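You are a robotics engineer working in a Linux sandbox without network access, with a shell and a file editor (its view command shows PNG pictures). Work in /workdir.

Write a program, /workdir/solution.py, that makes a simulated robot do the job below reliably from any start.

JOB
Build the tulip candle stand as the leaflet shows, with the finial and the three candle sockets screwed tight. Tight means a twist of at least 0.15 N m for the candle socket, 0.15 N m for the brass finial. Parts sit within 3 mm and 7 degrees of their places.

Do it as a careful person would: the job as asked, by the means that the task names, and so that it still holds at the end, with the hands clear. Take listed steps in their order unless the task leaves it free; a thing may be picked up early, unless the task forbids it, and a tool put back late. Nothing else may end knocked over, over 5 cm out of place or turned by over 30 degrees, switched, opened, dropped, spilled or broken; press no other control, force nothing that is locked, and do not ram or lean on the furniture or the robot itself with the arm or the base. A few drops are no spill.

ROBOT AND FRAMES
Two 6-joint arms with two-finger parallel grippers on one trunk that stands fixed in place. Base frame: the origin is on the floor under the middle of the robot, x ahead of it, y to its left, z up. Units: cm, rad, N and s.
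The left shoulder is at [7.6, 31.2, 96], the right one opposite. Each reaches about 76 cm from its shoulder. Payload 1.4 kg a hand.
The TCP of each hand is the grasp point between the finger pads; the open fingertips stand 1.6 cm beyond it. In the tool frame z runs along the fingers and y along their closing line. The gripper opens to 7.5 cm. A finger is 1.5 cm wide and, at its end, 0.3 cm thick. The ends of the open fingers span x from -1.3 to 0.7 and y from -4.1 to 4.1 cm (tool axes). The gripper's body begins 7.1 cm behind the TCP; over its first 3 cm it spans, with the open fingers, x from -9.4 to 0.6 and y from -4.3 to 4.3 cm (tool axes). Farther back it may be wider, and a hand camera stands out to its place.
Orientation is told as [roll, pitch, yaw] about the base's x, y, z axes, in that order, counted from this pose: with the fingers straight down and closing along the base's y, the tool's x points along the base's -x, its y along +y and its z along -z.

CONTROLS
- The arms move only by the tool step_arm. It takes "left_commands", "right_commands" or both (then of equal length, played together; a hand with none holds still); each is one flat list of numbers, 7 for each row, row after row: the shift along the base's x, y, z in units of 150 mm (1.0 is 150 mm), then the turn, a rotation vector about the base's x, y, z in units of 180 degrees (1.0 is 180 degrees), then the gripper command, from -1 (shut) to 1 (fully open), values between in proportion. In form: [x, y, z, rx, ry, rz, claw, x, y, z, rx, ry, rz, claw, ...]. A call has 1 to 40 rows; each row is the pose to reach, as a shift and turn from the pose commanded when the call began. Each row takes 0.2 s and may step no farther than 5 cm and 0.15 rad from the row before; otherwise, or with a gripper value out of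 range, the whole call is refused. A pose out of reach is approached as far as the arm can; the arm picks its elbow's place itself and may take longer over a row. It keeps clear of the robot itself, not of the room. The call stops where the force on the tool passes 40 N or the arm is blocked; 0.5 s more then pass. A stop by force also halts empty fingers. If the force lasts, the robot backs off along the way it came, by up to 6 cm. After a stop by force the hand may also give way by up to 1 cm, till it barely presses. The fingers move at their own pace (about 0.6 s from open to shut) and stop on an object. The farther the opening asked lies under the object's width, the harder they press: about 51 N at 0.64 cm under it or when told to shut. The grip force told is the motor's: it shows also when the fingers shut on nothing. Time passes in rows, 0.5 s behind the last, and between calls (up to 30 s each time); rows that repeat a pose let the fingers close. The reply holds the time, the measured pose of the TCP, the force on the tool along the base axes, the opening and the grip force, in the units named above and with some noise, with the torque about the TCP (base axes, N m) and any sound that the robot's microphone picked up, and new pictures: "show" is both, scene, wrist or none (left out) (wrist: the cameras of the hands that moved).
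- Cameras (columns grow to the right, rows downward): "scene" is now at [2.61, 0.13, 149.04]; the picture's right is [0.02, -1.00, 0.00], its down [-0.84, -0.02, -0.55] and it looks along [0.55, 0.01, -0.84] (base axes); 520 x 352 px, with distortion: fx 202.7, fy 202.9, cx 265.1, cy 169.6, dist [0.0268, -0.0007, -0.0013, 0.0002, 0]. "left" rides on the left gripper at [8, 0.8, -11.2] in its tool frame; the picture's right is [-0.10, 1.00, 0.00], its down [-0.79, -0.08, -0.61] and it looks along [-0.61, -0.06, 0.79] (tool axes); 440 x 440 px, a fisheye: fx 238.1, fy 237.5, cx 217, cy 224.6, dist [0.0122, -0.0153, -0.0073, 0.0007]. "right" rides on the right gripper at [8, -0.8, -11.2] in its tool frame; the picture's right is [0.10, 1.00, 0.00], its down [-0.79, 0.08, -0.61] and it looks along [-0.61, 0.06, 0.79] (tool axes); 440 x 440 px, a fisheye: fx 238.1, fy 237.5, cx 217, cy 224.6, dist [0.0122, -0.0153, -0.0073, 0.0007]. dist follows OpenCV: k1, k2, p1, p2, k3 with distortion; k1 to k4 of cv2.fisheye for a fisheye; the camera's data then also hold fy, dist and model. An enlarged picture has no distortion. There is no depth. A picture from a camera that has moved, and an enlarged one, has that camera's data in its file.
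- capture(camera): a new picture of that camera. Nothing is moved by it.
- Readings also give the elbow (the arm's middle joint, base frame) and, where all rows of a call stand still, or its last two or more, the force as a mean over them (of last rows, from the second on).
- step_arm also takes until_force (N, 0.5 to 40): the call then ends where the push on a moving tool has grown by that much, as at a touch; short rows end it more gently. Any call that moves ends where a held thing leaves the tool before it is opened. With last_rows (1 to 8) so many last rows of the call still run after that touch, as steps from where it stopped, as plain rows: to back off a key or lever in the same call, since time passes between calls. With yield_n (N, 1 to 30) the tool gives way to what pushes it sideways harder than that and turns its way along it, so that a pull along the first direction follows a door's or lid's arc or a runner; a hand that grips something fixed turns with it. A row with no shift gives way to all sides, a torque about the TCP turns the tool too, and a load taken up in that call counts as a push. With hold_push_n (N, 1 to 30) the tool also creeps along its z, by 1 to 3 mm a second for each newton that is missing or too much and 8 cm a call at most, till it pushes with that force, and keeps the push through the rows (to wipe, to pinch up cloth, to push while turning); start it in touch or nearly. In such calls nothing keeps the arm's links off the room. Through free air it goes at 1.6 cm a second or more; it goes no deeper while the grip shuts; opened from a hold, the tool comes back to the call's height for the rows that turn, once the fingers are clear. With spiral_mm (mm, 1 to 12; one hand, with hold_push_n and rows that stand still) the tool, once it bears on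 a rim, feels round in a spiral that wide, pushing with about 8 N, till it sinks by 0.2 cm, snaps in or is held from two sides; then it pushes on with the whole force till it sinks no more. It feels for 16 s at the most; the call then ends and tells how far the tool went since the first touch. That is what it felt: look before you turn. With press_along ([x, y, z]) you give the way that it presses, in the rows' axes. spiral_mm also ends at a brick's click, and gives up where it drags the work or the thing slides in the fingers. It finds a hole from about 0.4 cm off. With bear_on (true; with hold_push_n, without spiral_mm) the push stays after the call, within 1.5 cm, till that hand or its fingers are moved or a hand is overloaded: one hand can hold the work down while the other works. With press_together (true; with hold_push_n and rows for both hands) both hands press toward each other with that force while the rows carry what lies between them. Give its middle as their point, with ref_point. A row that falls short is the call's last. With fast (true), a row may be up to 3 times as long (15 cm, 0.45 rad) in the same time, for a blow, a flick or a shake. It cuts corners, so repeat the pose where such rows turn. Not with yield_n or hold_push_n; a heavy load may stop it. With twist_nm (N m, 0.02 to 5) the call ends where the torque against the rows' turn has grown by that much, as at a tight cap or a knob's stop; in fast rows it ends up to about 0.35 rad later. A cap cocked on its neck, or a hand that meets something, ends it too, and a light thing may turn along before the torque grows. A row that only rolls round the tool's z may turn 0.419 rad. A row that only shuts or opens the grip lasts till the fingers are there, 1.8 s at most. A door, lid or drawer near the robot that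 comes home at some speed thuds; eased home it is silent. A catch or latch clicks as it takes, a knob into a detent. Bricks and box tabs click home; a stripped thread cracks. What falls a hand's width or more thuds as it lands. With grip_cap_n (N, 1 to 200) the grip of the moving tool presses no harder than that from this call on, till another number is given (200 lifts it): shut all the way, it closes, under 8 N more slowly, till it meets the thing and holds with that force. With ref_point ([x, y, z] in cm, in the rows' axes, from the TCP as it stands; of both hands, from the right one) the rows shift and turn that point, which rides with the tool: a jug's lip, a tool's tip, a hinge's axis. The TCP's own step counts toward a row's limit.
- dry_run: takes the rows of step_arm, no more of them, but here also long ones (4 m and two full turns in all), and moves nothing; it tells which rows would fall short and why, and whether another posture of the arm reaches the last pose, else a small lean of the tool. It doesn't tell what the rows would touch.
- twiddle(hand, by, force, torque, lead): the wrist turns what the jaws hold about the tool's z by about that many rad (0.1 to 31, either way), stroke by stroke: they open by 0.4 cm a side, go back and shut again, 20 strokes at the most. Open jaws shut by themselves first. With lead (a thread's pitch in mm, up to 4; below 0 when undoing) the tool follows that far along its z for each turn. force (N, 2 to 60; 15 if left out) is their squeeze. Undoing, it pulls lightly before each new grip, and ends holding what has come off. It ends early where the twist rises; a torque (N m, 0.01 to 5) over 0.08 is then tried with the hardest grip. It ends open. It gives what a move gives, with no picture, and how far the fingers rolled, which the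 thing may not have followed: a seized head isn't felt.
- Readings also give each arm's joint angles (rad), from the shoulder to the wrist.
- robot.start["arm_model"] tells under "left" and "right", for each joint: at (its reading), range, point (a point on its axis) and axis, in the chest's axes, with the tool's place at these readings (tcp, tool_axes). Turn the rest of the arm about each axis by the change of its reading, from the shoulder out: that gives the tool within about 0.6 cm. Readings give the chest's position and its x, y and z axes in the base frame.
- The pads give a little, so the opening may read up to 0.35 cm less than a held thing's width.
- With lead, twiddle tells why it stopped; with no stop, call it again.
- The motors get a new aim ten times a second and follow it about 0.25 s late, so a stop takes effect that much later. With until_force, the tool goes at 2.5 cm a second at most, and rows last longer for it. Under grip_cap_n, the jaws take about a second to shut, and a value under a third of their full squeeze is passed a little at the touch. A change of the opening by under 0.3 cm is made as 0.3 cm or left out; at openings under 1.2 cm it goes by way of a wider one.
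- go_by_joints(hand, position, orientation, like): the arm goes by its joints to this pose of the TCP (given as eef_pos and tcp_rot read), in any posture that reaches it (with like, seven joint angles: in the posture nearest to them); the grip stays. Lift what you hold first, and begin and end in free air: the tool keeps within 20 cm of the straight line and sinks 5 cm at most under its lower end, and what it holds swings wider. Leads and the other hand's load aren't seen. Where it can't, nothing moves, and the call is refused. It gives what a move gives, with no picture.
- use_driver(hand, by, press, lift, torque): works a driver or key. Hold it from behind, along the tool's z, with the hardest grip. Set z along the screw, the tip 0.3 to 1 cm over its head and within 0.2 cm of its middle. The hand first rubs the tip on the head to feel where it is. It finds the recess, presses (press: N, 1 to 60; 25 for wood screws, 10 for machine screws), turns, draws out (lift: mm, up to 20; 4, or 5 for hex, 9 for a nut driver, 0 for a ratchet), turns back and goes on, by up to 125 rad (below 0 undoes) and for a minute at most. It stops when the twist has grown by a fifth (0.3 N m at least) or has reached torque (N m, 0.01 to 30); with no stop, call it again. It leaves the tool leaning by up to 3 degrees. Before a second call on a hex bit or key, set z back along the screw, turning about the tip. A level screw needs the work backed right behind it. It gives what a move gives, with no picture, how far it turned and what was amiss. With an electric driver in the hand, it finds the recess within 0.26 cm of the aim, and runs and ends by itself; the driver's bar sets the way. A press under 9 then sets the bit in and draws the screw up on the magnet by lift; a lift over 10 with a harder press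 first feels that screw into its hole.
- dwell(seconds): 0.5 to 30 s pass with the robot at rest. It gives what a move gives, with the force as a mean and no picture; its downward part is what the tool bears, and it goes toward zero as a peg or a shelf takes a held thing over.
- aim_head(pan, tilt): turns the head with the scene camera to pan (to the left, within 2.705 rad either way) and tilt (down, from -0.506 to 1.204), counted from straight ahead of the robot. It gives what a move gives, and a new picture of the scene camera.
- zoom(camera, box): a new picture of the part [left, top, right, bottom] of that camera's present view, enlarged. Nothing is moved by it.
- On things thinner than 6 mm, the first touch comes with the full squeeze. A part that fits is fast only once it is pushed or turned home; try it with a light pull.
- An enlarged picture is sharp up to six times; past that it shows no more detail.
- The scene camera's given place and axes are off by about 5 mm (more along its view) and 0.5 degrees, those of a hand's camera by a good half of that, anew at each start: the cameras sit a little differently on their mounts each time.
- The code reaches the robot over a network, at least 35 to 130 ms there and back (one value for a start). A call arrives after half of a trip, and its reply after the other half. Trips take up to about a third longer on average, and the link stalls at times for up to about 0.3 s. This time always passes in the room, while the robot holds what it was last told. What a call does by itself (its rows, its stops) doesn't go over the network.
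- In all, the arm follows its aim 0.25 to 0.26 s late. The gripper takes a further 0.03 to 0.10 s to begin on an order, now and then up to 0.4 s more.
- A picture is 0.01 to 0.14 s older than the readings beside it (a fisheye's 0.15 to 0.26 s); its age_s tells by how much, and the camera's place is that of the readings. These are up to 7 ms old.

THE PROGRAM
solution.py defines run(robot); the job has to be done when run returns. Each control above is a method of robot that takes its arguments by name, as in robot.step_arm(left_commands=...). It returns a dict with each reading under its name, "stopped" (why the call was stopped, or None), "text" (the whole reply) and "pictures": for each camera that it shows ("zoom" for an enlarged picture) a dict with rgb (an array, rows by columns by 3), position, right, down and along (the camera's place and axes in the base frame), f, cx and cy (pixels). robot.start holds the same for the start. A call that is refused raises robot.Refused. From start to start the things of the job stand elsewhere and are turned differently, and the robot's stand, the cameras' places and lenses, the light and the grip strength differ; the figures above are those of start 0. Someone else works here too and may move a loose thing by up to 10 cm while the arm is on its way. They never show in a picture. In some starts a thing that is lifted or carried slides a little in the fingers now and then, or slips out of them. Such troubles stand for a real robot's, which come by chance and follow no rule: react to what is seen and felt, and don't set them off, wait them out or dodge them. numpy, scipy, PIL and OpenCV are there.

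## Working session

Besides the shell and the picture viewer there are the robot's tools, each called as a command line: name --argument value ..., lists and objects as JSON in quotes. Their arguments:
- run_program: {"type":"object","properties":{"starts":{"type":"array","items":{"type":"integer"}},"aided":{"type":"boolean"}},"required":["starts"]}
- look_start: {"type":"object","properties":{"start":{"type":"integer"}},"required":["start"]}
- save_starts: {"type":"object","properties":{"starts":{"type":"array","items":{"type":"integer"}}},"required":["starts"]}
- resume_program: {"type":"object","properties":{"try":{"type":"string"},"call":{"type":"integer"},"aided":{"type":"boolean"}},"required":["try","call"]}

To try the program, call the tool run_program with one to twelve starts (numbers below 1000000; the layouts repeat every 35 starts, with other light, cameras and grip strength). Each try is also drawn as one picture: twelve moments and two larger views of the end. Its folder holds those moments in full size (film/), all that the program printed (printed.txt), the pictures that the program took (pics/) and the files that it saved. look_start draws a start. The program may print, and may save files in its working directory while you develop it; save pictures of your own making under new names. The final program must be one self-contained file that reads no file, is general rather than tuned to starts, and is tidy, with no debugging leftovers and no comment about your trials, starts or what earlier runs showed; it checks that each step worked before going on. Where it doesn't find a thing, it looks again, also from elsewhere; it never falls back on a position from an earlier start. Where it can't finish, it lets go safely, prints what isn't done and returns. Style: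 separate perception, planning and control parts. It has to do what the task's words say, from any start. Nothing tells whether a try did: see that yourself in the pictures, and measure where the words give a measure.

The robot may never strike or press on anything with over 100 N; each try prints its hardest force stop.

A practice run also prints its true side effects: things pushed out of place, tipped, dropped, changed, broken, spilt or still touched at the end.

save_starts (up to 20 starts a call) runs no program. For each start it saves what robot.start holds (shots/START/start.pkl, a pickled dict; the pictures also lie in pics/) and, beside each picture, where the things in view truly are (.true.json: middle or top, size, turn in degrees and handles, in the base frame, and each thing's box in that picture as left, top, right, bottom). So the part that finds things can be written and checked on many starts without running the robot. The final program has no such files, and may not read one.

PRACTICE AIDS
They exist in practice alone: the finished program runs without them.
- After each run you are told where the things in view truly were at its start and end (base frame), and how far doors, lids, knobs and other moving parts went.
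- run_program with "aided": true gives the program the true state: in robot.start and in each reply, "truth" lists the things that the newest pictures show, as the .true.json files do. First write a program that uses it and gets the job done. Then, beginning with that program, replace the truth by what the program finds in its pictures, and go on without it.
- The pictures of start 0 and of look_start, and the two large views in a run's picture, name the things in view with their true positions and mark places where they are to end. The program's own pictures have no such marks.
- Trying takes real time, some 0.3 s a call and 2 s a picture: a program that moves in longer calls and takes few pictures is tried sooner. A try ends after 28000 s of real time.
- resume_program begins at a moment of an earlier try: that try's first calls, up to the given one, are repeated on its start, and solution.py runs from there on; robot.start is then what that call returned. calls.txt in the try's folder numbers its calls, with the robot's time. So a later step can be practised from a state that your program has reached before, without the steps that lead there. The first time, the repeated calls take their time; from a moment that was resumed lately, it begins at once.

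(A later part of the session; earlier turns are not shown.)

```bash
cd /workdir && cat src/60_arm*
```

```text
# =====================================================================================
# Control: the arms
# =====================================================================================

class Link:
    """Passes calls on to the robot, and the readings in each reply on to both arms."""

    def __init__(self, robot):
        self.robot, self.arms = robot, []

    def call(self, name, **arguments):
        try:
            reply = getattr(self.robot, name)(**arguments)
        except self.robot.Refused as refusal:
            raise Trouble('the robot refused %s: %s' % (name, refusal)) from None
        for arm in self.arms:
            arm.read(reply)
        return reply


class Chain:
    """The six joints of an arm."""

    USED = [0, 1, 3, 4, 5, 6]
    ELBOW_RANGE = 0.45, 2.82

    def __init__(self, model, chest):
        self.rest = np.array(model['at'], float)[self.USED]
        self.limits = np.array(model['range'], float)[self.USED]
        self.limits[2] = self.ELBOW_RANGE
        self.points = apply(chest, np.array(model['point'])[self.USED])
        self.axes = unit(np.array(model['axis'])[self.USED] @ chest[:3, :3].T)
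        self.tool = chest @ pose(model['tcp'], square_up(np.array(model['tool_axes'], float).T))
        self.base = self.points[0]

    def forward(self, joints):
        """The tool's pose, its slope by the joints, and a point on each joint's axis."""
        turn, shift = np.eye(3), np.zeros(3)
        axes, points = np.zeros((2, 6, 3))
        for i, angle in enumerate(joints - self.rest):
            axes[i], points[i] = turn @ self.axes[i], turn @ self.points[i] + shift
            turn = turn @ rot(self.axes[i] * angle)
            shift = points[i] - turn @ self.points[i]
        tool = pose(shift, turn) @ self.tool
        return tool, np.vstack([np.cross(axes, tool[:3, 3] - points).T, axes.T]), points

    def inverse(self, goal, joints=None):
        """Joint angles that put the tool at the goal, or None."""
        if joints is None:
            bearing = azimuth_of(goal[:3, 3] - self.base)
            turn = wrap(azimuth_of(goal[:3, 1]) - math.pi / 2 - bearing)
            mirror = -np.sign(self.axes[0, 2])
            joints = np.array([-mirror * bearing, 0.4, 1.6, 0.6, math.pi / 2, 0.8 * mirror * turn])
        for _ in range(25):
            tool, slope, _ = self.forward(joints)
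            error = difference(goal, tool)
            if np.abs(error[:3]).max() < 2e-3 and np.abs(error[3:]).max() < 1e-4:
                return wrap(joints)
            step = np.linalg.lstsq(slope, error, rcond=1e-6)[0]
            joints = joints + step * min(1.0, 0.5 / np.abs(step).max())
            joints[2] = max(joints[2], 0.33)
        return None

    def room(self, joints):
        """How far the joint nearest to a limit is from it."""
        if joints is None:
            return -1.0
        return float(min(np.min(joints - self.limits[:, 0]), np.min(self.limits[:, 1] - joints)))


class Play:
    """Learns by how much each joint stays behind its aim: a bias, and friction against the way it goes."""

    GROWTH_WITH_REACH = np.array([0, 0.00026, 0, 0, 0, 0])

    def __init__(self, chain):
        self.chain = chain
        self.value = np.c_[[0, -0.002, -0.001, 0, 0, 0], [0.0045, 0.004, 0.0085, 0.008, 0.0075, 0.007]]
        self.cov = np.tile(np.diag([0.004, 0.0025]) ** 2, (6, 1, 1))

    def lag(self, way, joints):
        reach = np.linalg.norm((self.chain.forward(joints)[0][:3, 3] - self.chain.base)[:2])
        return self.value[:, 0] + way * (self.value[:, 1] + self.GROWTH_WITH_REACH * reach)

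    def drift(self, amount):
        self.cov[:, 0, 0] += amount ** 2
        self.cov[:, 1, 1] += (0.3 * amount) ** 2

    def learn(self, way, surprise, moved):
        for i in np.flatnonzero(moved):
            row = np.array([1, way[i]])
            gain = self.cov[i] @ row / (row @ self.cov[i] @ row + 0.002 ** 2)
            self.value[i] += gain * np.clip(surprise[i], -0.02, 0.02)
            self.cov[i] -= np.outer(gain, row @ self.cov[i])


class Arm:
    """One arm. As a frame it is the tool where it truly is: the joints' readings plus estimated offsets."""

    OFFSETS = np.array([0.016, 0.016, 0.016, 0.032, 0.032, 0.032])
    BACKLASH = np.array([0.0024, 0.0008, 0.0003, 0.0003, 0.0006, 0.0008])
    STIFFNESS = np.array([80.0, 80.0, 80.0, 10.0, 10.0, 10.0])

    def __init__(self, link, side, estimate):
        self.link, self.side, self.estimate = link, side, estimate
        link.arms.append(self)
        self.sign = 1 if side == 'left' else -1
        start = link.robot.start
        self.chain = Chain(start['arm_model'][side], pose(start['chest position'], square_up(np.array(start['chest axes']).T)))
        self.block = estimate.add(self.OFFSETS)
        self.play = Play(self.chain)
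        self.way, self.lash = np.zeros(6), np.zeros(6)
        self.joints, self.cached, self.shapes = None, (None, None), {}
        self.read(start)
        self.aim = self.joints
        self.opening, self.squeeze = FULL_OPENING, None
        self.held, self.lead = None, np.zeros(6)
        self.lens = start['pictures'][side]
        self.camera = Frame(self, inv(self.reading) @ camera_pose(self.lens), spread(0.28, 0.35))

    def read(self, reply):
        """Takes in the readings of a reply."""
        side = self.side
        if side + '_eef_pos' in reply:
            axes = Rotation.from_euler('xyz', reply[side + '_tcp_rot']).as_matrix() @ FINGERS_DOWN
            self.update(pose(reply[side + '_eef_pos'], axes), np.array(reply[side + '_joint angles'], float)[Chain.USED])
            self.force = np.array(reply.get(side + '_mean force', reply[side + '_force']), float)
            self.torque = np.array(reply[side + '_wrist_torque'], float)
            self.width = reply[side + '_grip_width']

    def update(self, reading, coarse):
        """Takes in the tool's pose as read, which tells the joints more finely than their own readings do."""
        joints = self.chain.inverse(reading, coarse)
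        joints = coarse if joints is None else joints
        if self.joints is not None:
            travel = np.maximum(np.abs(joints - self.joints) - 0.001, 0)
            self.lash = np.clip(self.lash + np.sign(joints - self.joints) * travel / 0.002, -1, 1)
            backlash = 0.0004 * np.minimum(travel / 0.01, 1) + 0.00015
            wander = (0.0015 * np.sqrt(travel) + 0.004 * min(np.linalg.norm(travel), 2.0)) * (1, 1, 1, 1.5, 1.5, 1.5)
            self.estimate.loosen(self.block, np.hypot(backlash, wander))
        self.reading, self.joints, self.cached = reading, joints, (None, None)

    def loosen(self, share):
        """Gives up a share of what was learnt about the offsets."""
        self.estimate.loosen(self.block, share * self.OFFSETS)

    @property
    def offsets(self):
        return self.estimate.mean[self.block]

    def posture(self):
        if self.cached[0] is not self.estimate.mean:
            self.cached = self.estimate.mean, self.chain.forward(self.joints + self.offsets - self.BACKLASH * self.lash)
        return self.cached[1]

    @property
    def at(self):
        return self.posture()[0]

    def slope(self):
        rows = np.zeros((6, len(self.estimate.mean)))
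        rows[:, self.block] = self.posture()[1]
        return rows

    @property
    def shape(self):
        width = round(self.width, 2)
        if width not in self.shapes:
            self.shapes = {width: gripper_shape(width)}
        return self.shapes[width]

    def solve(self, goal, near=None):
        """The joint readings at which the tool truly is at the goal, or None."""
        joints = self.chain.inverse(goal, None if near is None else near + self.offsets)
        return None if joints is None else joints - self.offsets

    def tool_at(self, joints):
        return self.chain.forward(joints + self.offsets)[0]

    def give(self, joints, force, torque=(0, 0, 0)):
        """By how much the aims must lead the joints for the tool to exert a force and a torque."""
        return self.chain.forward(joints)[1].T @ np.r_[np.asarray(force) / 100, torque] / self.STIFFNESS

    def track(self, path):
        """The joint readings along a path of tool poses."""
        joints, track, least = self.joints, [], min(0.025, self.chain.room(self.joints) - 0.01)
        for goal in path:
            joints = self.solve(goal, joints)
            if self.chain.room(joints) < least:
                raise NoWay('the %s arm does not reach' % self.side)
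            track.append(joints)
        return track

    def aims_for(self, track, push):
        """Aims that make the joints follow a track in spite of friction and backlash while the tool exerts a push."""
        reached, way, aims = self.joints - self.BACKLASH * self.lash, self.way.copy(), []
        aim = self.aim - self.lead
        for count, joints in enumerate(track, 1):
            moves = np.abs(joints - reached) > np.where(np.sign(joints - reached) == way, 0.0003, 0.0008)
            way = np.where(moves, np.sign(joints - reached), way)
            reached = np.where(moves, joints, reached)
            aim = np.where(moves, joints + self.BACKLASH * way + self.play.lag(way, joints), aim)
            lead = self.lead + (self.give(joints, push) - self.lead) * min(1.0, count / min(len(track), 4))
            aims.append(aim + lead)
        return aims, way, lead

    def send(self, aims, openings=None, **options):
        """Plays joint aims as rows of step_arm; tells why it was stopped, if it was."""
        openings = [self.opening] * len(aims) if openings is None else openings
        rows, last = [], self.aim
        for aim, opening in zip(aims, openings):
            step = difference(self.chain.forward(aim)[0], self.chain.forward(last)[0])
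            parts = math.ceil(max(np.linalg.norm(step[:3]) / 4.6, np.linalg.norm(step[3:]) / 0.14, 0.5))
            rows += [(last + (aim - last) * (k + 1) / parts, opening) for k in range(parts)]
            last = aim
        for first in range(0, len(rows), 40):
            origin, commands = self.chain.forward(self.aim)[0], []
            for aim, opening in rows[first:first + 40]:
                step = difference(self.chain.forward(aim)[0], origin)
                commands += [*(step[:3] / 15), *(step[3:] / math.pi), 2 * opening / FULL_OPENING - 1]
            reply = self.link.call('step_arm', **{self.side + '_commands': [float(c) for c in commands]}, **options)
            self.aim, self.opening = aim, opening
            if reply['stopped']:
                self.aim, self.lead = self.joints, np.zeros(6)
                return reply['stopped']
            if any('out of reach' in key for key in reply):
                self.aim = self.joints + self.lead + self.play.lag(self.way, self.joints)
                if np.abs(aim - self.aim).max() > 0.04:
                    return 'the %s arm fell short' % self.side
        return None

    def play_aims(self, aims, openings=None, **options):
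        stopped = self.send(aims + aims[-1:], openings and openings + openings[-1:], **options)
        if stopped:
            raise Stop(stopped)

    def follow(self, track, push=None, openings=None, **options):
        """Moves along a track of joint readings: in touch, with a push in newtons, or else in free air."""
        before = self.joints
        aims, self.way, self.lead = self.aims_for(track, self.bearing_force if push is None else push)
        self.play_aims(aims, openings, **options)
        self.play.drift(0.0005 + 0.004 * min(1.0, np.abs(self.joints - before).max()))
        if push is None:
            surprise = self.aim - self.joints - self.lead - self.play.lag(self.way, self.joints)
            if np.abs(surprise).max() > 0.05:
                self.aim = self.aim - surprise
            else:
                self.play.learn(self.way, surprise, (self.joints - before) * self.way > 0.004)

    @property
    def bearing_force(self):
        return Z * (self.held.kind.weight if self.held else 0.0)

    def move(self, goal, stride=1.5, push=None, **options):
        self.follow(self.track(line(self.at, goal, stride)), push, **options)

    def settle(self, goal, point, weights, tolerance, tries=6):
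        """Creeps to a nearby goal with the joints that promise the least weighted error at a point of the tool.

        If the tool comes to bear on something, it gives up and eases off.
        """
        first, borne = self.aim, self.force[2]
        for _ in range(tries):
            carry = weights[:, None] * lever(self.at[:3, :3] @ point)
            error, slope = carry @ difference(goal, self.at), carry @ self.posture()[1]
            if np.linalg.norm(error) < tolerance:
                return
            lag, bias = self.aim - self.joints - self.lead, self.play.lag(0, self.joints)
            friction, options = self.play.lag(1, self.joints) - bias, []
            for count in (1, 2, 3, 4):
                for used in map(list, combinations(range(6), count)):
                    step = np.zeros(6)
                    step[used] = np.linalg.solve(slope[:, used].T @ slope[:, used] + 4 * np.eye(count), slope[:, used].T @ error)
                    slack = np.maximum(0.75 * friction - np.sign(step) * (lag - bias), 0)
                    scatter = np.abs(np.sign(step)) * (0.001 + 0.08 * slack)
                    cost = np.sum((slope @ step - error) ** 2) + np.sum((slope * scatter) ** 2)
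                    options.append((cost, step, slack))
            _, step, slack = min(options, key=lambda option: option[0])
            if self.chain.room(self.joints + step) < 0.02:
                return
            self.way = np.where(step != 0, np.sign(step), self.way)
            self.play_aims([self.aim + step + np.sign(step) * slack])
            if self.force[2] > max(borne, 0) + 5.5:
                return self.play_aims([first])

    def bear(self, push):
        """Exerts a push where the hand is."""
        self.follow([self.joints] * 3, push)

    def slacken(self, goal):
        """Eases off all pushes, toward a pose in which the tool is borne by what it holds."""
        joints = self.track([goal])[0]
        end, self.way, self.lead = joints + self.play.lag(0, joints), np.zeros(6), np.zeros(6)
        self.play_aims([self.aim + (end - self.aim) * share for share in eased(6)])

    def grip(self, opening, squeeze=None):
        """Opens or shuts the fingers where the hand is."""
        options = {} if squeeze in (None, self.squeeze) else {'grip_cap_n': squeeze}
        self.squeeze = squeeze or self.squeeze
        opening = min(opening, FULL_OPENING)
        self.play_aims([self.aim], [opening], **options)

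    def grips(self, kind):
        """Whether the fingers are shut on something as wide as a kind of part."""
        return self.opening == 0 and abs(self.width + 0.08 - 2 * kind.grip_radius) < 0.28

    def park_at(self, goal):
        """Goes to a pose in free air by the robot's own joint motion, which also tells the aim exactly."""
        joints = self.chain.inverse(goal)
        angles = Rotation.from_matrix(goal[:3, :3] @ FINGERS_DOWN).as_euler('xyz')
        self.link.call('go_by_joints', hand=self.side, position=[float(v) for v in goal[:3, 3]],
                       orientation=[float(v) for v in angles], like=[float(v) for v in np.insert(joints, 2, 0)])
        self.aim, self.way, self.lead = joints, np.sign(joints - self.joints), np.zeros(6)
```

```bash
cd /workdir && cat dev.py && cat h_prior.py replay.py && cat mk.sh lg.sh && cat src/25_parts*
```

```text
# ---------------------------------------------------------------- development hooks
import pickle, time, os, traceback, sys
from PIL import Image
np.set_printoptions(precision=2, suppress=True, linewidth=200)
MM = np.array([10, 10, 10, 1 / DEG, 1 / DEG, 1 / DEG])
REC = []; SHOT = [0]; TAG = ['']
def packed(r):
    if not r.get('pictures'): return r
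    return dict(r, pictures={k: dict(p, rgb=cv2.imencode('.png', np.ascontiguousarray(p['rgb']))[1].tobytes()) for k, p in r['pictures'].items()})
def watch(s, r):
    for line in r.get('text', '').splitlines():
        if any(w in line.lower() for w in ('sound', 'heard', 'crack', 'thud', 'click')): print('   [call %d: %s]' % (s.n, line[:150]))
class Recorder:
    def __init__(s, robot):
        s.r = robot; s.start = robot.start; s.Refused = robot.Refused; s.n = 0; s.clock = robot.start['clock']; s.last = robot.start; s.truth = {}
        s.f = open('rec.pkl', 'wb'); pickle.dump(('start', {}, robot.start), s.f)
    def __getattr__(s, name):
        def call(**kw):
            if s.n > LIMIT: raise KeyboardInterrupt('call limit')
            r = getattr(s.r, name)(**kw); s.n += 1; s.last = r; s.clock = r.get('clock', s.clock)
            if s.f.tell() > 30e6: s.f.close(); s.f = open('rec.pkl.%05d' % s.n, 'wb')
            pickle.dump((name, kw, packed(r)), s.f); s.f.flush(); watch(s, r)
            if r.get('truth'): s.truth = {i: t for i, t in enumerate(list(r['truth']) + list(s.truth.values())[:16])}
            if any('out of reach' in k for k in r): print('   [call %d fell short]' % s.n)
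            if r.get('stopped'): print('   [call %d stopped: %s]' % (s.n, r['stopped']))
            return r
        return call
def overlay(fit, pic, scale=1.0):
    im = cv2.resize(pic.rgb, None, fx=scale, fy=scale, interpolation=cv2.INTER_CUBIC)
    for b in fit.bodies:
        s = fit.sighting(pic, b, 300)
        col = (0, 255, 255) if isinstance(b, Arm) else (255, 0, 255) if isinstance(b.parent, Arm) else (0, 255, 0)
        for u in s.pixels:
            cv2.circle(im, tuple(int(round(16 * x)) for x in (u + 0.5) * scale - 0.5), 14, col, -1, cv2.LINE_AA, 4)
    return im[::-1, ::-1] if pic.camera.at[2, 1] > 0 else im
def name_of(b): return b.side if isinstance(b, Arm) else b.kind.name.split()[-1] if hasattr(b, 'kind') else 'holder'
_run = Eyes.fit
def report(fit, t0=None):
    if not fit.bodies or QUIET[0]: return fit
    TAG[0] = '>'.join([f.name for f in traceback.extract_stack() if f.name in TRACED][-2:]) + TAG[0][-6:] * TAG[0].endswith(' retry') * (t0 == 1)
    SHOT[0] += 1; text = []; now = fit.estimate.save(); cam = fit.pictures[0].camera
    fit.estimate.restore(fit.prior); before = [inv(cam.at) @ b.at for b in fit.bodies]; fit.estimate.restore(now)
    for b, p in zip(fit.bodies, before):
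        sups = [(lambda s: '%.2f/%d' % (s.support(), len(s)))(fit.sighting(pic, b)) for pic in fit.pictures]
        if any(not x.endswith('/0') for x in sups):
            text.append('%s %s d%.1f' % (name_of(b), ','.join(sups), 10 * np.linalg.norm((inv(cam.at) @ b.at)[:3, 3] - p[:3, 3])))
    print('  #%d %s: %s' % (SHOT[0], TAG[0], '; '.join(text[:18 if any(w in TAG[0] for w in ('missing', 'survey', 'check_round')) else 5])))
    ims = [np.ascontiguousarray(overlay(fit, p)) for p in fit.pictures]
    h = max(i.shape[0] for i in ims)
    im = np.hstack([np.pad(i, ((0, h - i.shape[0]), (0, 0), (0, 0))) for i in ims])
    cv2.putText(im, '%d %s' % (SHOT[0], TAG[0]), (4, 18), 0, 0.6, (255, 255, 0), 2)
    Image.fromarray(im).save('f%03d.jpg' % SHOT[0], quality=88)
    return fit
Eyes.fit = lambda *a, **k: report(_run(*a, **k))
_retry = Fit.retry
def retry_logged(fit, *a, **k):
    TAG[0] += ' retry'; return report(_retry(fit, *a, **k), 1)
Fit.retry = retry_logged
def things(reply):
    t = reply.get('truth', [])
    return t
class _P(pickle.Pickler):
    def persistent_id(s, o):
        if isinstance(o, Recorder): return 'robot'
        if isinstance(o, (type, Kind, Shape)):
            for k, v in globals().items():
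                if v is o and (k.isupper() or isinstance(o, type)): return 'g:' + k if not (isinstance(o, type) and o.__module__ != __name__) else None
            if isinstance(o, Shape):
                for k, v in globals().items():
                    if isinstance(v, Kind) and v.shape is o: return 's:' + k
                    if isinstance(v, Kind) and v.stored is o: return 't:' + k
        return None
def _pic_state(p): return {k: v for k, v in p.__dict__.items() if k not in ('slope', 'maps', 'tints')}
def _pic_set(p, d):
    p.__dict__.update(d); p.maps = {}
    tone = cv2.GaussianBlur(np.sqrt(p.rgb.astype(np.float32) + 12), (0, 0), 0.9)
    p.slope = [cv2.Sobel(tone, cv2.CV_32F, *order, ksize=3) / 8 for order in ((1, 0), (0, 1))]
Picture.__getstate__, Picture.__setstate__ = _pic_state, _pic_set
def checkpoint(job, name):
    with open('ck_%s.pkl' % name, 'wb') as f: _P(f).dump((job, SHOT[0], job.robot.n, job.robot.clock))
    print('== checkpoint %s at call %d' % (name, job.robot.n))
def restore(robot, path):
    class U(pickle.Unpickler):
        def persistent_load(s, p):
            return robot if p == 'robot' else globals()[p[2:]] if p[0] == 'g' else globals()[p[2:]].shape if p[0] == 's' else globals()[p[2:]].stored
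    job, SHOT[0], robot.n, _ = U(open(path, 'rb')).load()
    if not hasattr(job.eyes.layout, 'bounds'):
        job.eyes.map_trays()
        for arm in job.arms: arm.chain.limits[2] = Chain.ELBOW_RANGE
    return job

TRACED = 'find_stand survey need calibrate approach pick line_up poise feed lower check_seated screw tow missing search_with examine check_round'.split()
JOB = [None]
def traced(cls, name, after):
    inner = getattr(cls, name)
    def outer(self, *a, **k):
        out = inner(self, *a, **k); text = after(self, out, *a, **k)
        if text: print('   ', name, text)
        return out
    setattr(cls, name, outer)
def F(v): return np.array2string(np.asarray(v, float), precision=1, suppress_small=True, separator=' ')
traced(Hands, 'inspect', lambda s, out, part, seat, r: 'miss %s sd %s' % (F(seat.miss(part) * MM), F(part.doubt(seat.parent)[:3] * 10)))
traced(Hands, 'align', lambda s, out, arm, seat, *a: F(seat.miss(arm.held) * MM))
traced(Hands, 'clasp', lambda s, out, arm, kind, sq: 'w %.2f sq %d' % (arm.width, sq) if not (kind.screws and sq == kind.squeeze and arm.held is None and kind in [p.kind for p in s.eyes.stand]) else '')
traced(Hands, 'turn', lambda s, out, arm, seat, angle: '%s %d deg T %s f %s w %.2f az %d' % (out, angle / DEG, arm.torque, F(arm.force), arm.width, attitude(arm.at)[0] / DEG))
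traced(Hands, 'clasp', lambda *a: TW.clear())
traced(Hands, 'tighten', lambda s, out, arm, seat, angle: '%s T %s w %.2f miss %.1f' % ('TIGHT' if out is None else 'free', TW, arm.width, 10 * seat.miss(seat.part)[2]))
TW = []
traced(Arm, 'follow', lambda s, out, *a, **k: TW.append(round(float(s.torque[2]), 2)))
traced(Hands, 'start_thread', lambda s, out, arm, seat: '%s miss %s f %s' % (out, F(seat.miss(arm.held) * MM), F(arm.force)))
traced(Planner, 'choose_fetch', lambda s, out, *a: out and '%s at %s tilt %d az %d' % (out[0].side, F(out[1].at[:3, 3]), out[2] / DEG + .5, out[3] / DEG))
traced(Planner, 'choose_tow', lambda s, out, *a: out and '%s %s' % (out[0].side, [(F(p[:2, 3]), round(azimuth_of(p[:3, 0]) / DEG)) for p in out[2][::6]]))
traced(Planner, 'choose_stroke', lambda s, out, arm, seat: out[1] and '%s tilt %d angle %d' % (arm.side, out[1] / DEG + .5, out[3] / DEG + .5))
traced(Eyes, 'adopt', lambda s, out, part, m: bool(s.background) and '%s %s lean %d yaw %d score %.2f' % (part.kind, F(m.at[:3, 3]), lean_of(m.at) / DEG, part.yaw / DEG, m.score))
def nearest_truth(part):
    ts = [t for t in JOB[0].robot.truth.values() if part.kind.name.split()[-1] in t['name']]
    t = min(ts, key=lambda t: np.linalg.norm(np.array(t['centre'][:2]) - part.middle[:2]), default=None)
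    return t and (t['centre'], t.get('tilt'), t.get('yaw'))
QUIET = [False]
_examine = Eyes.examine
def examine_logged(s, part, pictures):
    QUIET[0] = True
    try: _examine(s, part, pictures)
    finally: QUIET[0] = False
    report(Fit(s.estimate, pictures, [part], [*s.arms, *s.parts]))
    print('    examined', part.kind, 'OK' if part in s.parts else 'REJECTED', F(part.middle), 'lean %d yaw %d' % (lean_of(part.at) / DEG, part.yaw / DEG), nearest_truth(part))
Eyes.examine = examine_logged
traced(Eyes, 'survey', lambda s, out: 'lost %s foot %s' % ([p.kind for p in s.lost], F(s.foot.at[:3, 3])))
traced(Arm, 'move', lambda s, out, *a, **k: any(f.name == 'feed' for f in traceback.extract_stack()[-5:-2]) and s.held and min((F(t.miss(s.held)[:3] * 10) for t in JOB[0].seats[BRANCH] if np.linalg.norm(t.miss(s.held)[:2]) < 1), default=''))
_insist = Job.insist; COUNT = [0]
def insist(job, step, *a):
    name = step.__name__ if step.__name__ != 'mount' else '%s%d' % (a[0].kind.name.split()[-1], sum(s.done for s in job.seats[a[0].kind]) + 1)
    if step.__name__ == 'mount': checkpoint(job, name)
    print('STEP', name, 'clock %.0f' % job.robot.clock, F(a[0].at[:3, 3]) if step.__name__ == 'mount' else ''); sys.stdout.flush()
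    if STOP_AT and name == STOP_AT: raise Trouble('dev stop')
    return _insist(job, step, *a)
Job.insist = insist
STOP_AT = None; LIMIT = 1700
_prepare = Job.prepare
Job.prepare = lambda job: None if job.seats else _prepare(job)
def run(robot):
    robot = Recorder(robot); real = sys.stdout; sys.stdout = open('log.txt', 'w', buffering=1)
    try:
        if robot.start['clock'] > 0: job = restore(robot, open('/workdir/resume.txt').read().strip())
        else: job = Job(robot); job.robot = robot
        JOB[0] = job; print('first call', robot.n)
        try: job.build()
        except Trouble as trouble: print('Giving up:', trouble)
        job.finish(); print('clock', robot.clock)
    except BaseException: traceback.print_exc(file=sys.stdout)
    sys.stdout.close(); sys.stdout = real; step = ''; shown = 0
    lines = open('log.txt').read().splitlines()
    for line in lines:
        if line.startswith('STEP'): step = line.split()[1]
        if line.startswith(('Trouble', 'Giving')) and shown < 12: print(step, line[:100]); shown += 1
    print('\n'.join(l[:150] for l in (lines[-6:] if any('Traceback' in l for l in lines) else lines[-2:])))
_ov=overlay
def overlay(fit,pic,scale=1.0):
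    now=fit.estimate.save(); fit.estimate.restore(fit.prior); im=np.ascontiguousarray(pic.rgb.copy())
    for b in fit.bodies:
        s=fit.sighting(pic,b,300)
        if len(s): print('     prior',name_of(b),len(s),'doubt %.1f'%s.doubt(),'sup %.2f'%s.support(), F(b.doubt(pic.camera)*MM))
        for u in s.pixels: cv2.circle(im,tuple(int(round(16*x)) for x in u),10,(255,0,0),-1,cv2.LINE_AA,4)
    fit.estimate.restore(now); rgb=pic.rgb; pic.rgb=im; out=_ov(fit,pic,2.0); pic.rgb=rgb
    for a in job.arms: print('     offsets',a.side,F(a.offsets*1000),'sd',F(np.sqrt(np.diag(fit.estimate.cov)[a.block])*1000),'prior',F(fit.prior[0][a.block]*1000),'sd',F(np.sqrt(np.diag(fit.prior[1])[a.block])*1000))
    return out
_slide=Fit.slide
def slide(fit,picture,bodies,reach,*a):
    b4=[picture.project(b.at[:3,3])[0] for b in bodies]; o=_slide(fit,picture,bodies,reach,*a)
    print('     slide',[name_of(b) for b in bodies],'reach %.0f'%reach,a,[F(picture.project(b.at[:3,3])[0]-p) for b,p in zip(bodies,b4)]); return o
Fit.slide=slide
"replay.py run checkpoint [pictures]: runs the present code from a checkpoint against recorded replies (perception test)"
import sys,os,off,time
RUN,ck=sys.argv[1:3]; most=int(sys.argv[3]) if len(sys.argv)>3 else 8
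off.boot(tuple(['dev.py']+sys.argv[4:]))
R=off.load('/workdir/runs/%s/rec.pkl'%RUN,False)
first=int(open('/workdir/runs/%s/log.txt'%RUN).readline().split()[-1]) if R[0][2]['clock']>0 else 0
os.makedirs('/workdir/v/rp',exist_ok=True); os.chdir('/workdir/v/rp'); os.system('rm -f f*.jpg')
class Done(BaseException): pass
class Tape:
    Refused=type('Refused',(Exception,),{})
    def __init__(s): s.start=R[0][2]; s.pics=0
    def __getattr__(s,name):
        def call(**kw):
            k=s.i+1
            if name=='step_arm' and R[k][0]!='step_arm': return dict(s.lastmove,stopped=None)
            while R[k][0]!=name or R[k][1].get('camera')!=kw.get('camera'):
                for a in job.arms: a.read(R[k][2])
                k+=1
            s.i=k; r=R[k][2]
            if name=='step_arm': s.lastmove=r
            if r.get('pictures'):
                s.pics+=1
                if s.pics>most: raise Done()
                r=dict(r,pictures={c:dict(p,rgb=cv2.imdecode(np.frombuffer(p['rgb'],np.uint8),1)) for c,p in r['pictures'].items()})
            return r
        return call
tape=Tape(); robot=Recorder(tape); job=restore(robot,'/workdir/runs/%s/ck_%s.pkl'%(RUN,ck)); tape.i=robot.n-first
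t0=time.time()
try: job.build()
except Done: print('done',time.time()-t0)
#!/bin/bash
cd /workdir; cat src/*.py "$@" > solution.py; python -m py_compile solution.py && python lint.py
#!/bin/bash
# lg.sh RUN STEP [lines] [width]: log of one step, shortened
f=runs/$1/log.txt; [ -f $f ] || f=runs/$1/printed.txt
awk -v s="$2" '/^STEP/{on=($2==s)} on' $f | grep -v "^== check" | sed -E 's/(left|right) [0-9.]+\/[0-9]+(,[0-9.]+\/[0-9]+)? d[0-9.]+; //; s/ sd \[.*//; s/^ +//; s/line_up>//; s/pick>//' | cut -c1-${4:-95} | head -${3:-40}

# =====================================================================================
# What the parts look like, where they go and how they are held
# =====================================================================================

POCKET_RADIUS, PLATE_TOP, POCKET_TOP, POST_TOP, STUD_TOP = 1.8, 10.5, 12.5, 13.4, 15.8
CUP_REACH, CUP_TOP, CUP_STUD_TOP, PEG_TOP = 6.6, 3.6, 4.8, 3.06
FOOT_RADIUS, FOOT_HEEL = 6.8, 5.7
TRAY_FLOOR, RIM_TOP, RIM_WIDTH = 0.6, 1.7, 1.1
FULL_OPENING = 7.5
THIRD = 2 * math.pi / 3


def foot_shape():
    shape = Shape().lathe([
        (0, 0), (6.8, 0), (6.8, 2.0), (6.2, 2.6), (3.6, 2.6), (3.0, 3.2), (1.1, 4.2), (0.9, 4.95), (1.75, 6.42),
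        (0.79, 8.42), (1.39, 9.39), (2.9, 10.18), (2.9, PLATE_TOP), (0.85, PLATE_TOP), (0.85, POST_TOP),
        (0.37, POST_TOP), (0.37, STUD_TOP - 0.08), (0.29, STUD_TOP), (0, STUD_TOP)])
    for k in range(3):
        at = upright((0, 0, 0), k * THIRD)
        shape.box((POCKET_RADIUS - 0.82, POCKET_RADIUS + 0.82), (-0.82, 0.82), (PLATE_TOP + 0.002, POCKET_TOP), at)
        shape.block([(x, y, z) for y in (-0.38, 0.38)
                     for x, z in ((2.3, 9.59), (2.3, 10.49), (6.98, 10.29), (6.98, 10.49))], at)
        shape.box((5.94, 6.98), (-0.484, 0.484), (10.492, 10.88), at)
    return shape


def branch_shape():
    shape = Shape().box((-0.57, 0.56), (-0.57, 0.57), (2.07, PEG_TOP)).box((-0.45, 0.45), (-0.45, 0.45), (0, 2.068))
    shape.tube([(x, 0, z) for x, z in ((0.56, 2.57), (1.58, 2.57), (2.37, 2.21), (3.14, 1.27), (4.03, 0.8),
                                       (5.51, 0.8), (6.33, 1.25), (6.68, 2.16))], 0.385)
    return shape.lathe([(0, 2.39), (0.48, 2.39), (0.89, 2.6), (0.89, CUP_TOP), (0.27, CUP_TOP),
                        (0.27, CUP_STUD_TOP - 0.08), (0.19, CUP_STUD_TOP), (0, CUP_STUD_TOP)], pose((CUP_REACH, 0, 0)))


def candle_shape():
    return turned([(0, 0), (0.7, 0), (0.7, 5.59), (0.31, 6.2), (0, 6.2)], smooth=(2,))


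def turned(profile, smooth=()):
    return Shape().lathe(profile, smooth=smooth)


def toppled(slope, height, spin=0.0):
    """The pose of a part that has tipped: its axis rises by a slope from a height, and it has spun about that axis."""
    return pose(height * Z, rot(Y * (90 - slope) * DEG) @ rot(Z * spin * DEG))


class Kind:
    """One kind of part.

    bulk lists upright cylinders (x, y, radius, bottom, top) that enclose it. It is gripped on a round side of
    grip_radius that stands grip_at along its x, with the fingertips tip_height above its bottom. stored is its shape
    together with its holder. A search for it begins where its tint shows, taken as the point mark, and must score likeness;
    it stands in one of some yaws, or lies in one of the falls.
    """

    def __init__(self, name, shape, bulk, weight, grip_radius, tip_height, squeeze, likeness, grip_at=0.0,
                 count=3, tint='brass', mark=None, stored=None, yaws=(0.0,), falls=(), screws=False):
        self.name, self.shape, self.bulk, self.weight = name, shape, np.array(bulk, float), weight
        self.count, self.tint, self.stored, self.likeness = count, tint, stored or shape, likeness
        self.rests, self.round, self.screws = [upright((0, 0, 0), yaw) for yaw in yaws], len(yaws) == 1, screws
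        self.falls = [upright((0, 0, 0), yaw) @ fall for fall in falls for yaw in np.arange(0, 360, 10) * DEG]
        self.grip_radius, self.tip_height, self.squeeze, self.grip_at = grip_radius, tip_height, squeeze, grip_at
        self.opening = min(2 * grip_radius + 1.6, FULL_OPENING)
        self.height = self.bulk[:, 4].max()
        gripped = np.linalg.norm(self.bulk[:, :2] - (grip_at, 0), axis=1) < 0.5
        self.lift = max(3.5, self.bulk[gripped, 4].max() - tip_height + 0.6)
        back, front = np.min(self.bulk[:, 0] - self.bulk[:, 2]), np.max(self.bulk[:, 0] + self.bulk[:, 2])
        self.middle = np.array([(back + front) / 2, 0, self.height / 2])
        self.size = math.hypot(front - back, self.height) / 2
        self.mark = self.middle if mark is None else np.array(mark, float)
        self.grip_point = np.array([grip_at, 0, tip_height + 0.6])

    def cylinders(self, at):
        """Upright cylinders (x, y, z, radius, half the height) that stand for it at a pose."""
        x, y, radius, low, high = self.bulk.T
        if not is_lying(at):
            return np.c_[apply(at, np.c_[x, y, (low + high) / 2]), radius, (high - low) / 2 + radius * math.sin(lean_of(at))]
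        inset = np.minimum(radius, high - low) / 2
        return np.vstack([np.c_[apply(at, np.c_[x, y, z]), radius, radius] for z in np.linspace(low + inset, high - inset, 5)])

    def __repr__(self):
        return self.name


FOOT = Kind('foot', foot_shape(),
            [(0, 0, 6.8, 0, 2.6), (0, 0, 2.9, 2.6, POCKET_TOP), (0, 0, 0.85, POCKET_TOP, POST_TOP),
             (0, 0, 0.4, POST_TOP, STUD_TOP)]
            + [(*(r * heading(k * THIRD))[:2], 0.7, 9.7, 10.9) for k in range(3) for r in (3.6, 5.0, 6.4)],
            weight=17.0, grip_radius=0.48, tip_height=10.0, squeeze=200, likeness=0.28, grip_at=6.46,
            count=1, mark=(0, 0, PLATE_TOP), yaws=np.arange(0, 120, 6) * DEG)
BRANCH = Kind('branch', branch_shape(),
              [(0, 0, 0.8, 0, PEG_TOP), (1.6, 0, 0.7, 1.9, 3.0), (3.0, 0, 0.7, 0.8, 2.3), (4.4, 0, 0.7, 0.4, 1.2),
               (CUP_REACH, 0, 0.9, 0.6, CUP_TOP), (CUP_REACH, 0, 0.3, CUP_TOP, CUP_STUD_TOP)],
              weight=0.8, grip_radius=0.88, tip_height=2.3, squeeze=200, likeness=0.33, grip_at=CUP_REACH,
              mark=(3.3, 0, 1.2), stored=branch_shape().box((-1.0, 1.0), (-1.0, 1.0), (0, 1.8), edges=False),
              yaws=np.arange(0, 360, 10) * DEG,
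              falls=[toppled(slope, 0.45, spin) for slope in (3.3, 65) for spin in (92.5, -92.5)])
DISC = Kind('locking disc', turned([(0.42, 0.01), (0.42, 0), (2.59, 0), (2.59, 0.9), (0.42, 1.1), (0.42, 0.01)]),
            [(0, 0, 2.6, 0, 1.1)], weight=0.8, grip_radius=2.59, tip_height=0.15, squeeze=25, likeness=0.6, count=1,
            falls=[toppled(65, 1.1)])
FINIAL = Kind('finial', turned([(0, 0), (1.33, 0), (1.33, 1.8), (0.5, 2.41), (0.78, 3.09), (0.13, 4.3), (0, 4.3)]),
              [(0, 0, 1.35, 0, 2.1), (0, 0, 0.8, 2.1, 4.3)], weight=0.5, grip_radius=1.33, tip_height=0.35, squeeze=32,
              likeness=0.45, count=1, mark=(0, 0, 1.2), falls=[toppled(0, 1.33)], screws=True)
PAN = Kind('wax pan', turned([(0.36, 0.01), (0.36, 0), (2.78, 0), (2.78, 0.96), (2.66, 0.96), (2.66, 0.2), (0.36, 0.2),
                              (0.36, 0.01)]),
           [(0, 0, 2.8, 0, 1.0)], weight=0.3, grip_radius=2.78, tip_height=0.15, squeeze=20, likeness=0.45,
           falls=[toppled(63, 1.25)])
SOCKET = Kind('candle socket', turned([(0, 0), (1.435, 0), (1.435, 2.4), (1.28, 2.7), (0.9, 2.7), (0.75, 2.52), (0.75, 1.2),
                                       (0, 1.2)], smooth=(2, 5)),
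              [(0, 0, 1.45, 0, 2.7)], weight=0.5, grip_radius=1.435, tip_height=1.25, squeeze=32, likeness=0.6,
              falls=[toppled(0, 1.435)], screws=True)
CANDLE = Kind('candle', candle_shape(), [(0, 0, 0.7, 0, 6.7)], weight=0.1, grip_radius=0.7, tip_height=2.8, squeeze=12,
              likeness=0.38, tint='wax', stored=candle_shape().lathe([(0, 0), (1.385, 0), (1.385, 1.4), (0.7, 1.4)]),
              falls=[toppled(0, 0.7)])
GLASS = Kind('glass', turned([(1.7, 0.01), (1.7, 0), (1.88, 0), (1.88, 1.68), (1.88, 2.19), (2.76, 4.34), (2.52, 5.66),
                              (2.3, 7.18), (2.82, 9.04), (2.61, 9.04), (2.1, 7.18), (1.7, 0.01)], smooth=(4, 5, 6, 7, 10)),
             [(0, 0, 1.9, 0, 2.5), (0, 0, 2.85, 2.5, 9.05)], weight=0.5, grip_radius=2.8, tip_height=3.6, squeeze=15,
             likeness=0.3, tint='ruby', falls=[toppled(0.7, 2.7), toppled(11.5, 1.84)])
LOOK_ALIKES = (FOOT,), (GLASS,), (BRANCH,), (PAN, DISC), (SOCKET, FINIAL), (CANDLE,)

# The leaflet's steps: the kind, the kind that carries it, its poses on that, and how far above them it begins to enter.
LEAFLET = [
    (BRANCH, FOOT, [upright(POCKET_RADIUS * heading(k * THIRD) + PLATE_TOP * Z, k * THIRD) for k in range(3)], 2.0),
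    (DISC, FOOT, [pose((0, 0, 13.6))], 2.2),
    (FINIAL, FOOT, [pose((0, 0, 14.7))], 1.1),
    (PAN, BRANCH, [pose((CUP_REACH, 0, CUP_TOP))], 1.2),
    (SOCKET, BRANCH, [pose((CUP_REACH, 0, CUP_TOP + 0.22))], 0.98),
    (CANDLE, BRANCH, [pose((CUP_REACH, 0, CUP_TOP + 1.48))], 1.45),
    (GLASS, BRANCH, [pose((CUP_REACH, 0, CUP_TOP + 0.22))], 7.9)]

FINGER_TIP = np.array([0.69, 0.0, 1.45])
FINGER_SECTIONS = np.array([
    [(0.69, 0.0, 1.45), (-0.43, 0.0, 1.44), (-0.43, 0.28, 1.44), (0.69, 0.28, 1.45)],
    [(0.68, 0.02, -0.4), (-2.03, 0.02, -0.4), (-2.03, 0.69, -0.4), (0.68, 0.49, -0.4)],
    [(0.62, 0.11, -3.7), (-4.4, 0.11, -3.7), (-4.4, 0.93, -3.7), (0.62, 1.82, -3.7)],
    [(0.6, 0.2, -7.1), (-9.4, 0.2, -7.1), (-9.4, 1.5, -7.1), (0.6, 2.6, -7.1)]])


def gripper_shape(opening):
    """The two fingers, of which the outlines near the tips are known well, and the body behind them."""
    shape = Shape(0.15, 0.1)
    for side in (1, -1):
        sections = (FINGER_SECTIONS + (0, opening / 2, 0)) * (1, side, 1)
        for i, (near, far) in enumerate(zip(sections[:-1], sections[1:])):
            shape.block(np.vstack([near, far]), edges=False)
            normals = unit(np.cross(np.roll(far, -1, 0) - near, far - np.roll(near, -1, 0)))
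            normals *= np.sign(np.sum(normals * (near - near.mean(axis=0)), axis=1, keepdims=True))
            for j in range(4 if i < 2 else 0):
                shape.edge(near[j], far[j], normals[j - 1], normals[j], crease=False)
                if i == 0:
                    shape.edge(near[j], near[(j + 1) % 4], normals[j], Z, crease=False)
    return shape.box((-9.4, 0.6), (-4.6, 4.6), (-10.1, -6.2), edges=False).box((-7.4, -1.4), (-3, 3), (-20, -10.1), edges=False)
```

```bash
cd /workdir && sed -i "s/'sup %.2f'%s.support(), F(b.doubt(pic.camera)\*MM))/'sup %.2f'%s.support(), F(b.doubt(pic.camera)*MM) if hasattr(b,'doubt') else '')/" h_prior.py && timeout 550 python replay.py 024_start113 branch3 5 h_prior.py 2>&1 | cut -c1-220 | tail -50; ls v/rp
```

```text
== checkpoint branch3 at call 162
STEP branch3 clock 0 [45.1  0.6 84.4]
    choose_fetch left at [62.7 36.8 74.5] tilt 35 az 59
     slide ['branch', 'candle', 'candle'] reach 75 ((0, -0.03, 0.03), (1, 0.955, 1.045)) ['[ 45.3 -35.9]', '[ 54.7 -45.6]', '[ 52.5 -26.5]']
  #57 approach>check_round: left 0.63/170 d0.0; branch 0.29/245 d56.7; candle 0.48/180 d50.7
     prior left 170 doubt 0.2 sup 0.62 
     prior branch 254 doubt 16.6 sup 0.01 [8.9 9.9 7.2 1.2 1.3 1.7]
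     prior candle 176 doubt 23.7 sup 0.03 [8.3 9.8 8.3 1.2 1.2 1.7]
     prior candle 101 doubt 23.9 sup 0.01 [8.4 8.  7.6 1.2 1.2 1.7]
     offsets left [  25.5  -30.7  -45.7 -120.2  -17.5   -8. ] sd [ 4.8  8.5 14.6  7.9  6.2  5.9] prior [  9.8   9.3 -11.  -49.8 -16.8  44.3] sd [14.5 15.6 16.  19.2 19.3 20.8]
     offsets right [-11.9  16.5 -24.4   5.8  37.9  -2.7] sd [11.  13.6 17.6 16.1 14.3 17. ] prior [-12.4  19.4 -28.3   8.6  38.2  -5.3] sd [11.1 13.7 17.7 16.1 14.3 17.1]
     slide ['branch', 'candle'] reach 27 ((0.0,), (1.0,)) ['[-5.1  9.5]', '[-6.1 15.2]']
  #58 pick>approach: left 0.69/102 d0.0; branch 0.03/248 d4.4; candle 0.08/160 d3.9
     prior left 102 doubt 0.4 sup 0.69 
     prior branch 247 doubt 6.9 sup 0.03 [2.2 1.6 1.8 0.3 1.  0.4]
     prior candle 150 doubt 8.7 sup 0.03 [1.5 1.5 1.2 0.3 0.3 0.4]
     offsets left [  26.7  -30.9  -36.7 -120.1  -17.2   -8.1] sd [ 4.8  8.4 13.5  8.4  6.2  6.5] prior [  25.5  -30.7  -45.7 -120.2  -17.5   -8. ] sd [ 5.1  8.7 14.8  8.6  6.7  6.5]
     offsets right [-10.9  16.4 -24.5   5.5  37.9  -2. ] sd [11.  13.6 17.6 16.1 14.3 17. ] prior [-11.9  16.5 -24.4   5.8  37.9  -2.7] sd [11.  13.6 17.6 16.1 14.3 17. ]
Trouble: the branch is not where it was
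done 6.55415940284729
ck_branch1.pkl
ck_branch2.pkl
ck_branch3.pkl
ck_glass1.pkl
ck_glass2.pkl
ck_glass3.pkl
ck_pan1.pkl
f057.jpg
f058.jpg
rec.pkl
```

```bash
cd /workdir && ./lg.sh 024_start113 branch2 30 200; echo; ./lg.sh 024_start113 branch3 24 220
```

```text
STEP branch2 clock 198 [43.8 -2.4 84.3]
choose_fetch left at [54.  37.  74.4] tilt 30 az 0
#37 approach>check_round: branch 0.56/269 d5.1; branch 0.57/265 d4.2; disc 0.83/188 d6.0; candle 0.64/124 d4.4; candle 0.56/176 d6.0; candle 0.62/177 d5.2
#38 approach: branch 0.61/265 d0.8; branch 0.73/265 d0.8; candle 0.68/99 d0.5
#39 approach: branch 0.44/203 d0.4; branch 0.69/268 d0.4; candle 0.66/34 d0.4
clasp w 1.70 sq 200
#40 pick: branch 0.67/291 d0.3; branch 0.63/175 d0.6
#41 pick retry: branch 0.67/291 d0.3; branch 0.63/175 d0.6
#42 line_up: branch 0.63/281,0.52/282 d0.1; foot 0.61/501,0.57/435 d7.0; branch 0.44/186,0.55/104 d5.7
inspect miss [ 2.3 -4.6 52.6 -1.1  0.4 -0.8]
#43 line_up retry: branch 0.63/281,0.52/282 d0.1; foot 0.61/501,0.57/435 d7.0; branch 0.44/186,0.55/104 d5.7
#44 poise: branch 0.71/182,0.60/191 d0.1; foot 0.65/430,0.56/417 d0.7; branch 0.55/155,0.55/75 d0.7
inspect miss [-0.6 -3.  22.2 -0.5  0.2  0.2]
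#45 poise retry: branch 0.71/182,0.60/191 d0.1; foot 0.65/430,0.56/417 d0.7; branch 0.55/155,0.55/75 d0.7
align [-0.1 -0.2 24.3  0.5  0.2 -0. ]
move [-0.4 -0.7 18.4]
move [-0.3 -0.7 18.6]
move [-0.3  0.1 18.1]
#46 feed: branch 0.75/166,0.66/176 d0.2; foot 0.67/433,0.57/389 d0.3; branch 0.58/150,0.55/75 d0.3
inspect miss [-0.4  0.5 18.2  0.7  0.2  0. ]
#47 feed retry: branch 0.75/166,0.66/176 d0.2; foot 0.67/433,0.57/389 d0.3; branch 0.58/150,0.55/75 d0.3
move [-0.9  0.8 29.2]
move [ 0.3  0.4 26.6]
#48 feed>poise: branch 0.73/181,0.58/193 d0.0; foot 0.67/430,0.55/409 d0.4; branch 0.56/173,0.55/73 d0.4
inspect miss [ 0.1  0.2 26.7  0.1  0.2 -0. ]
#49 feed>poise retry: branch 0.73/181,0.58/193 d0.0; foot 0.67/430,0.55/409 d0.4; branch 0.56/173,0.55/73 d0.4
align [ 0.1 -0.3 23.  -0.4  0.3 -0.3]
move [-0.1 -0.3 11.6]
#50 feed: branch 0.72/151,0.64/159 d0.1; foot 0.66/421,0.55/409 d0.1; branch 0.52/152,0.56/73 d0.1
inspect miss [-0.2 -0.3 11.6 -0.1  0.4  0.3]

STEP branch3 clock 292 [45.1  0.6 84.4]
choose_fetch left at [62.7 36.8 74.5] tilt 35 az 59
#57 approach>check_round: branch 0.29/245 d56.7; candle 0.48/180 d50.7
#58 approach: branch 0.03/248 d4.4; candle 0.08/160 d3.9
Trouble: the branch is not where it was
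#59 survey>find_stand: foot 0.55/510 d1.5; branch 0.58/241 d1.4; branch 0.53/259 d1.4
#60 survey: glass 0.00/0,0.00/0,0.71/450 d0.4; glass 0.00/0,0.00/0,0.71/452 d0.4; glass 0.00/0,0.00/0,0.71/448 d0.3; branch 0.00/0,0.59/263,0.00/0 d0.6; pan 0.72/236,0.00/0,0.69/372 d0.3; pan 0.59/156,0.00/0,0.65/374 d0.
survey lost [] foot [45.3 -1.  73.9]
choose_fetch left at [62.4 37.1 74.5] tilt 45 az 70
#61 approach>check_round: branch 0.13/261 d40.1; candle 0.28/175 d35.0; candle 0.25/163 d31.0
#62 approach: branch 0.16/264 d3.3; candle 0.36/148 d2.5
Trouble: the branch is not where it was
#63 survey>find_stand: foot 0.56/510 d0.3; branch 0.58/241 d0.3; branch 0.55/259 d0.3
#64 survey: glass 0.00/0,0.00/0,0.72/450 d0.2; glass 0.00/0,0.00/0,0.72/453 d0.2; glass 0.00/0,0.00/0,0.73/448 d0.1; branch 0.00/0,0.34/263,0.00/0 d2.1; pan 0.69/253,0.00/0,0.68/372 d0.2; pan 0.59/179,0.00/0,0.64/374 d0.
adopt branch [61.6 37.6 74.9] lean 86 yaw 10 score 0.63
#65 survey: branch 0.00/0,0.39/307,0.00/0 d1.4
survey lost [] foot [45.4 -1.  73.9]
#66 examine>examine: candle 0.47/180 d11.9; candle 0.50/176 d10.6
#67 examine>examine: branch 0.34/307,0.13/290 d0.0
examined branch REJECTED [64.6 34.9 75.2] lean 86 yaw 13 ([61.1, 34.8, 77.0], 0, -80.0)
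adopt branch [ 49.  -10.7  74.3] lean 25 yaw 132 score 0.62
#68 need>search_with: branch 0.77/24 d6.2
#69 examine>examine: foot 0.39/441 d8.6; branch 0.46/274 d7.2; branch 0.39/177 d7.3; socket 0.66/193 d7.3
#70 examine>examine: branch 0.09/176,0.09/227 d0.0
```

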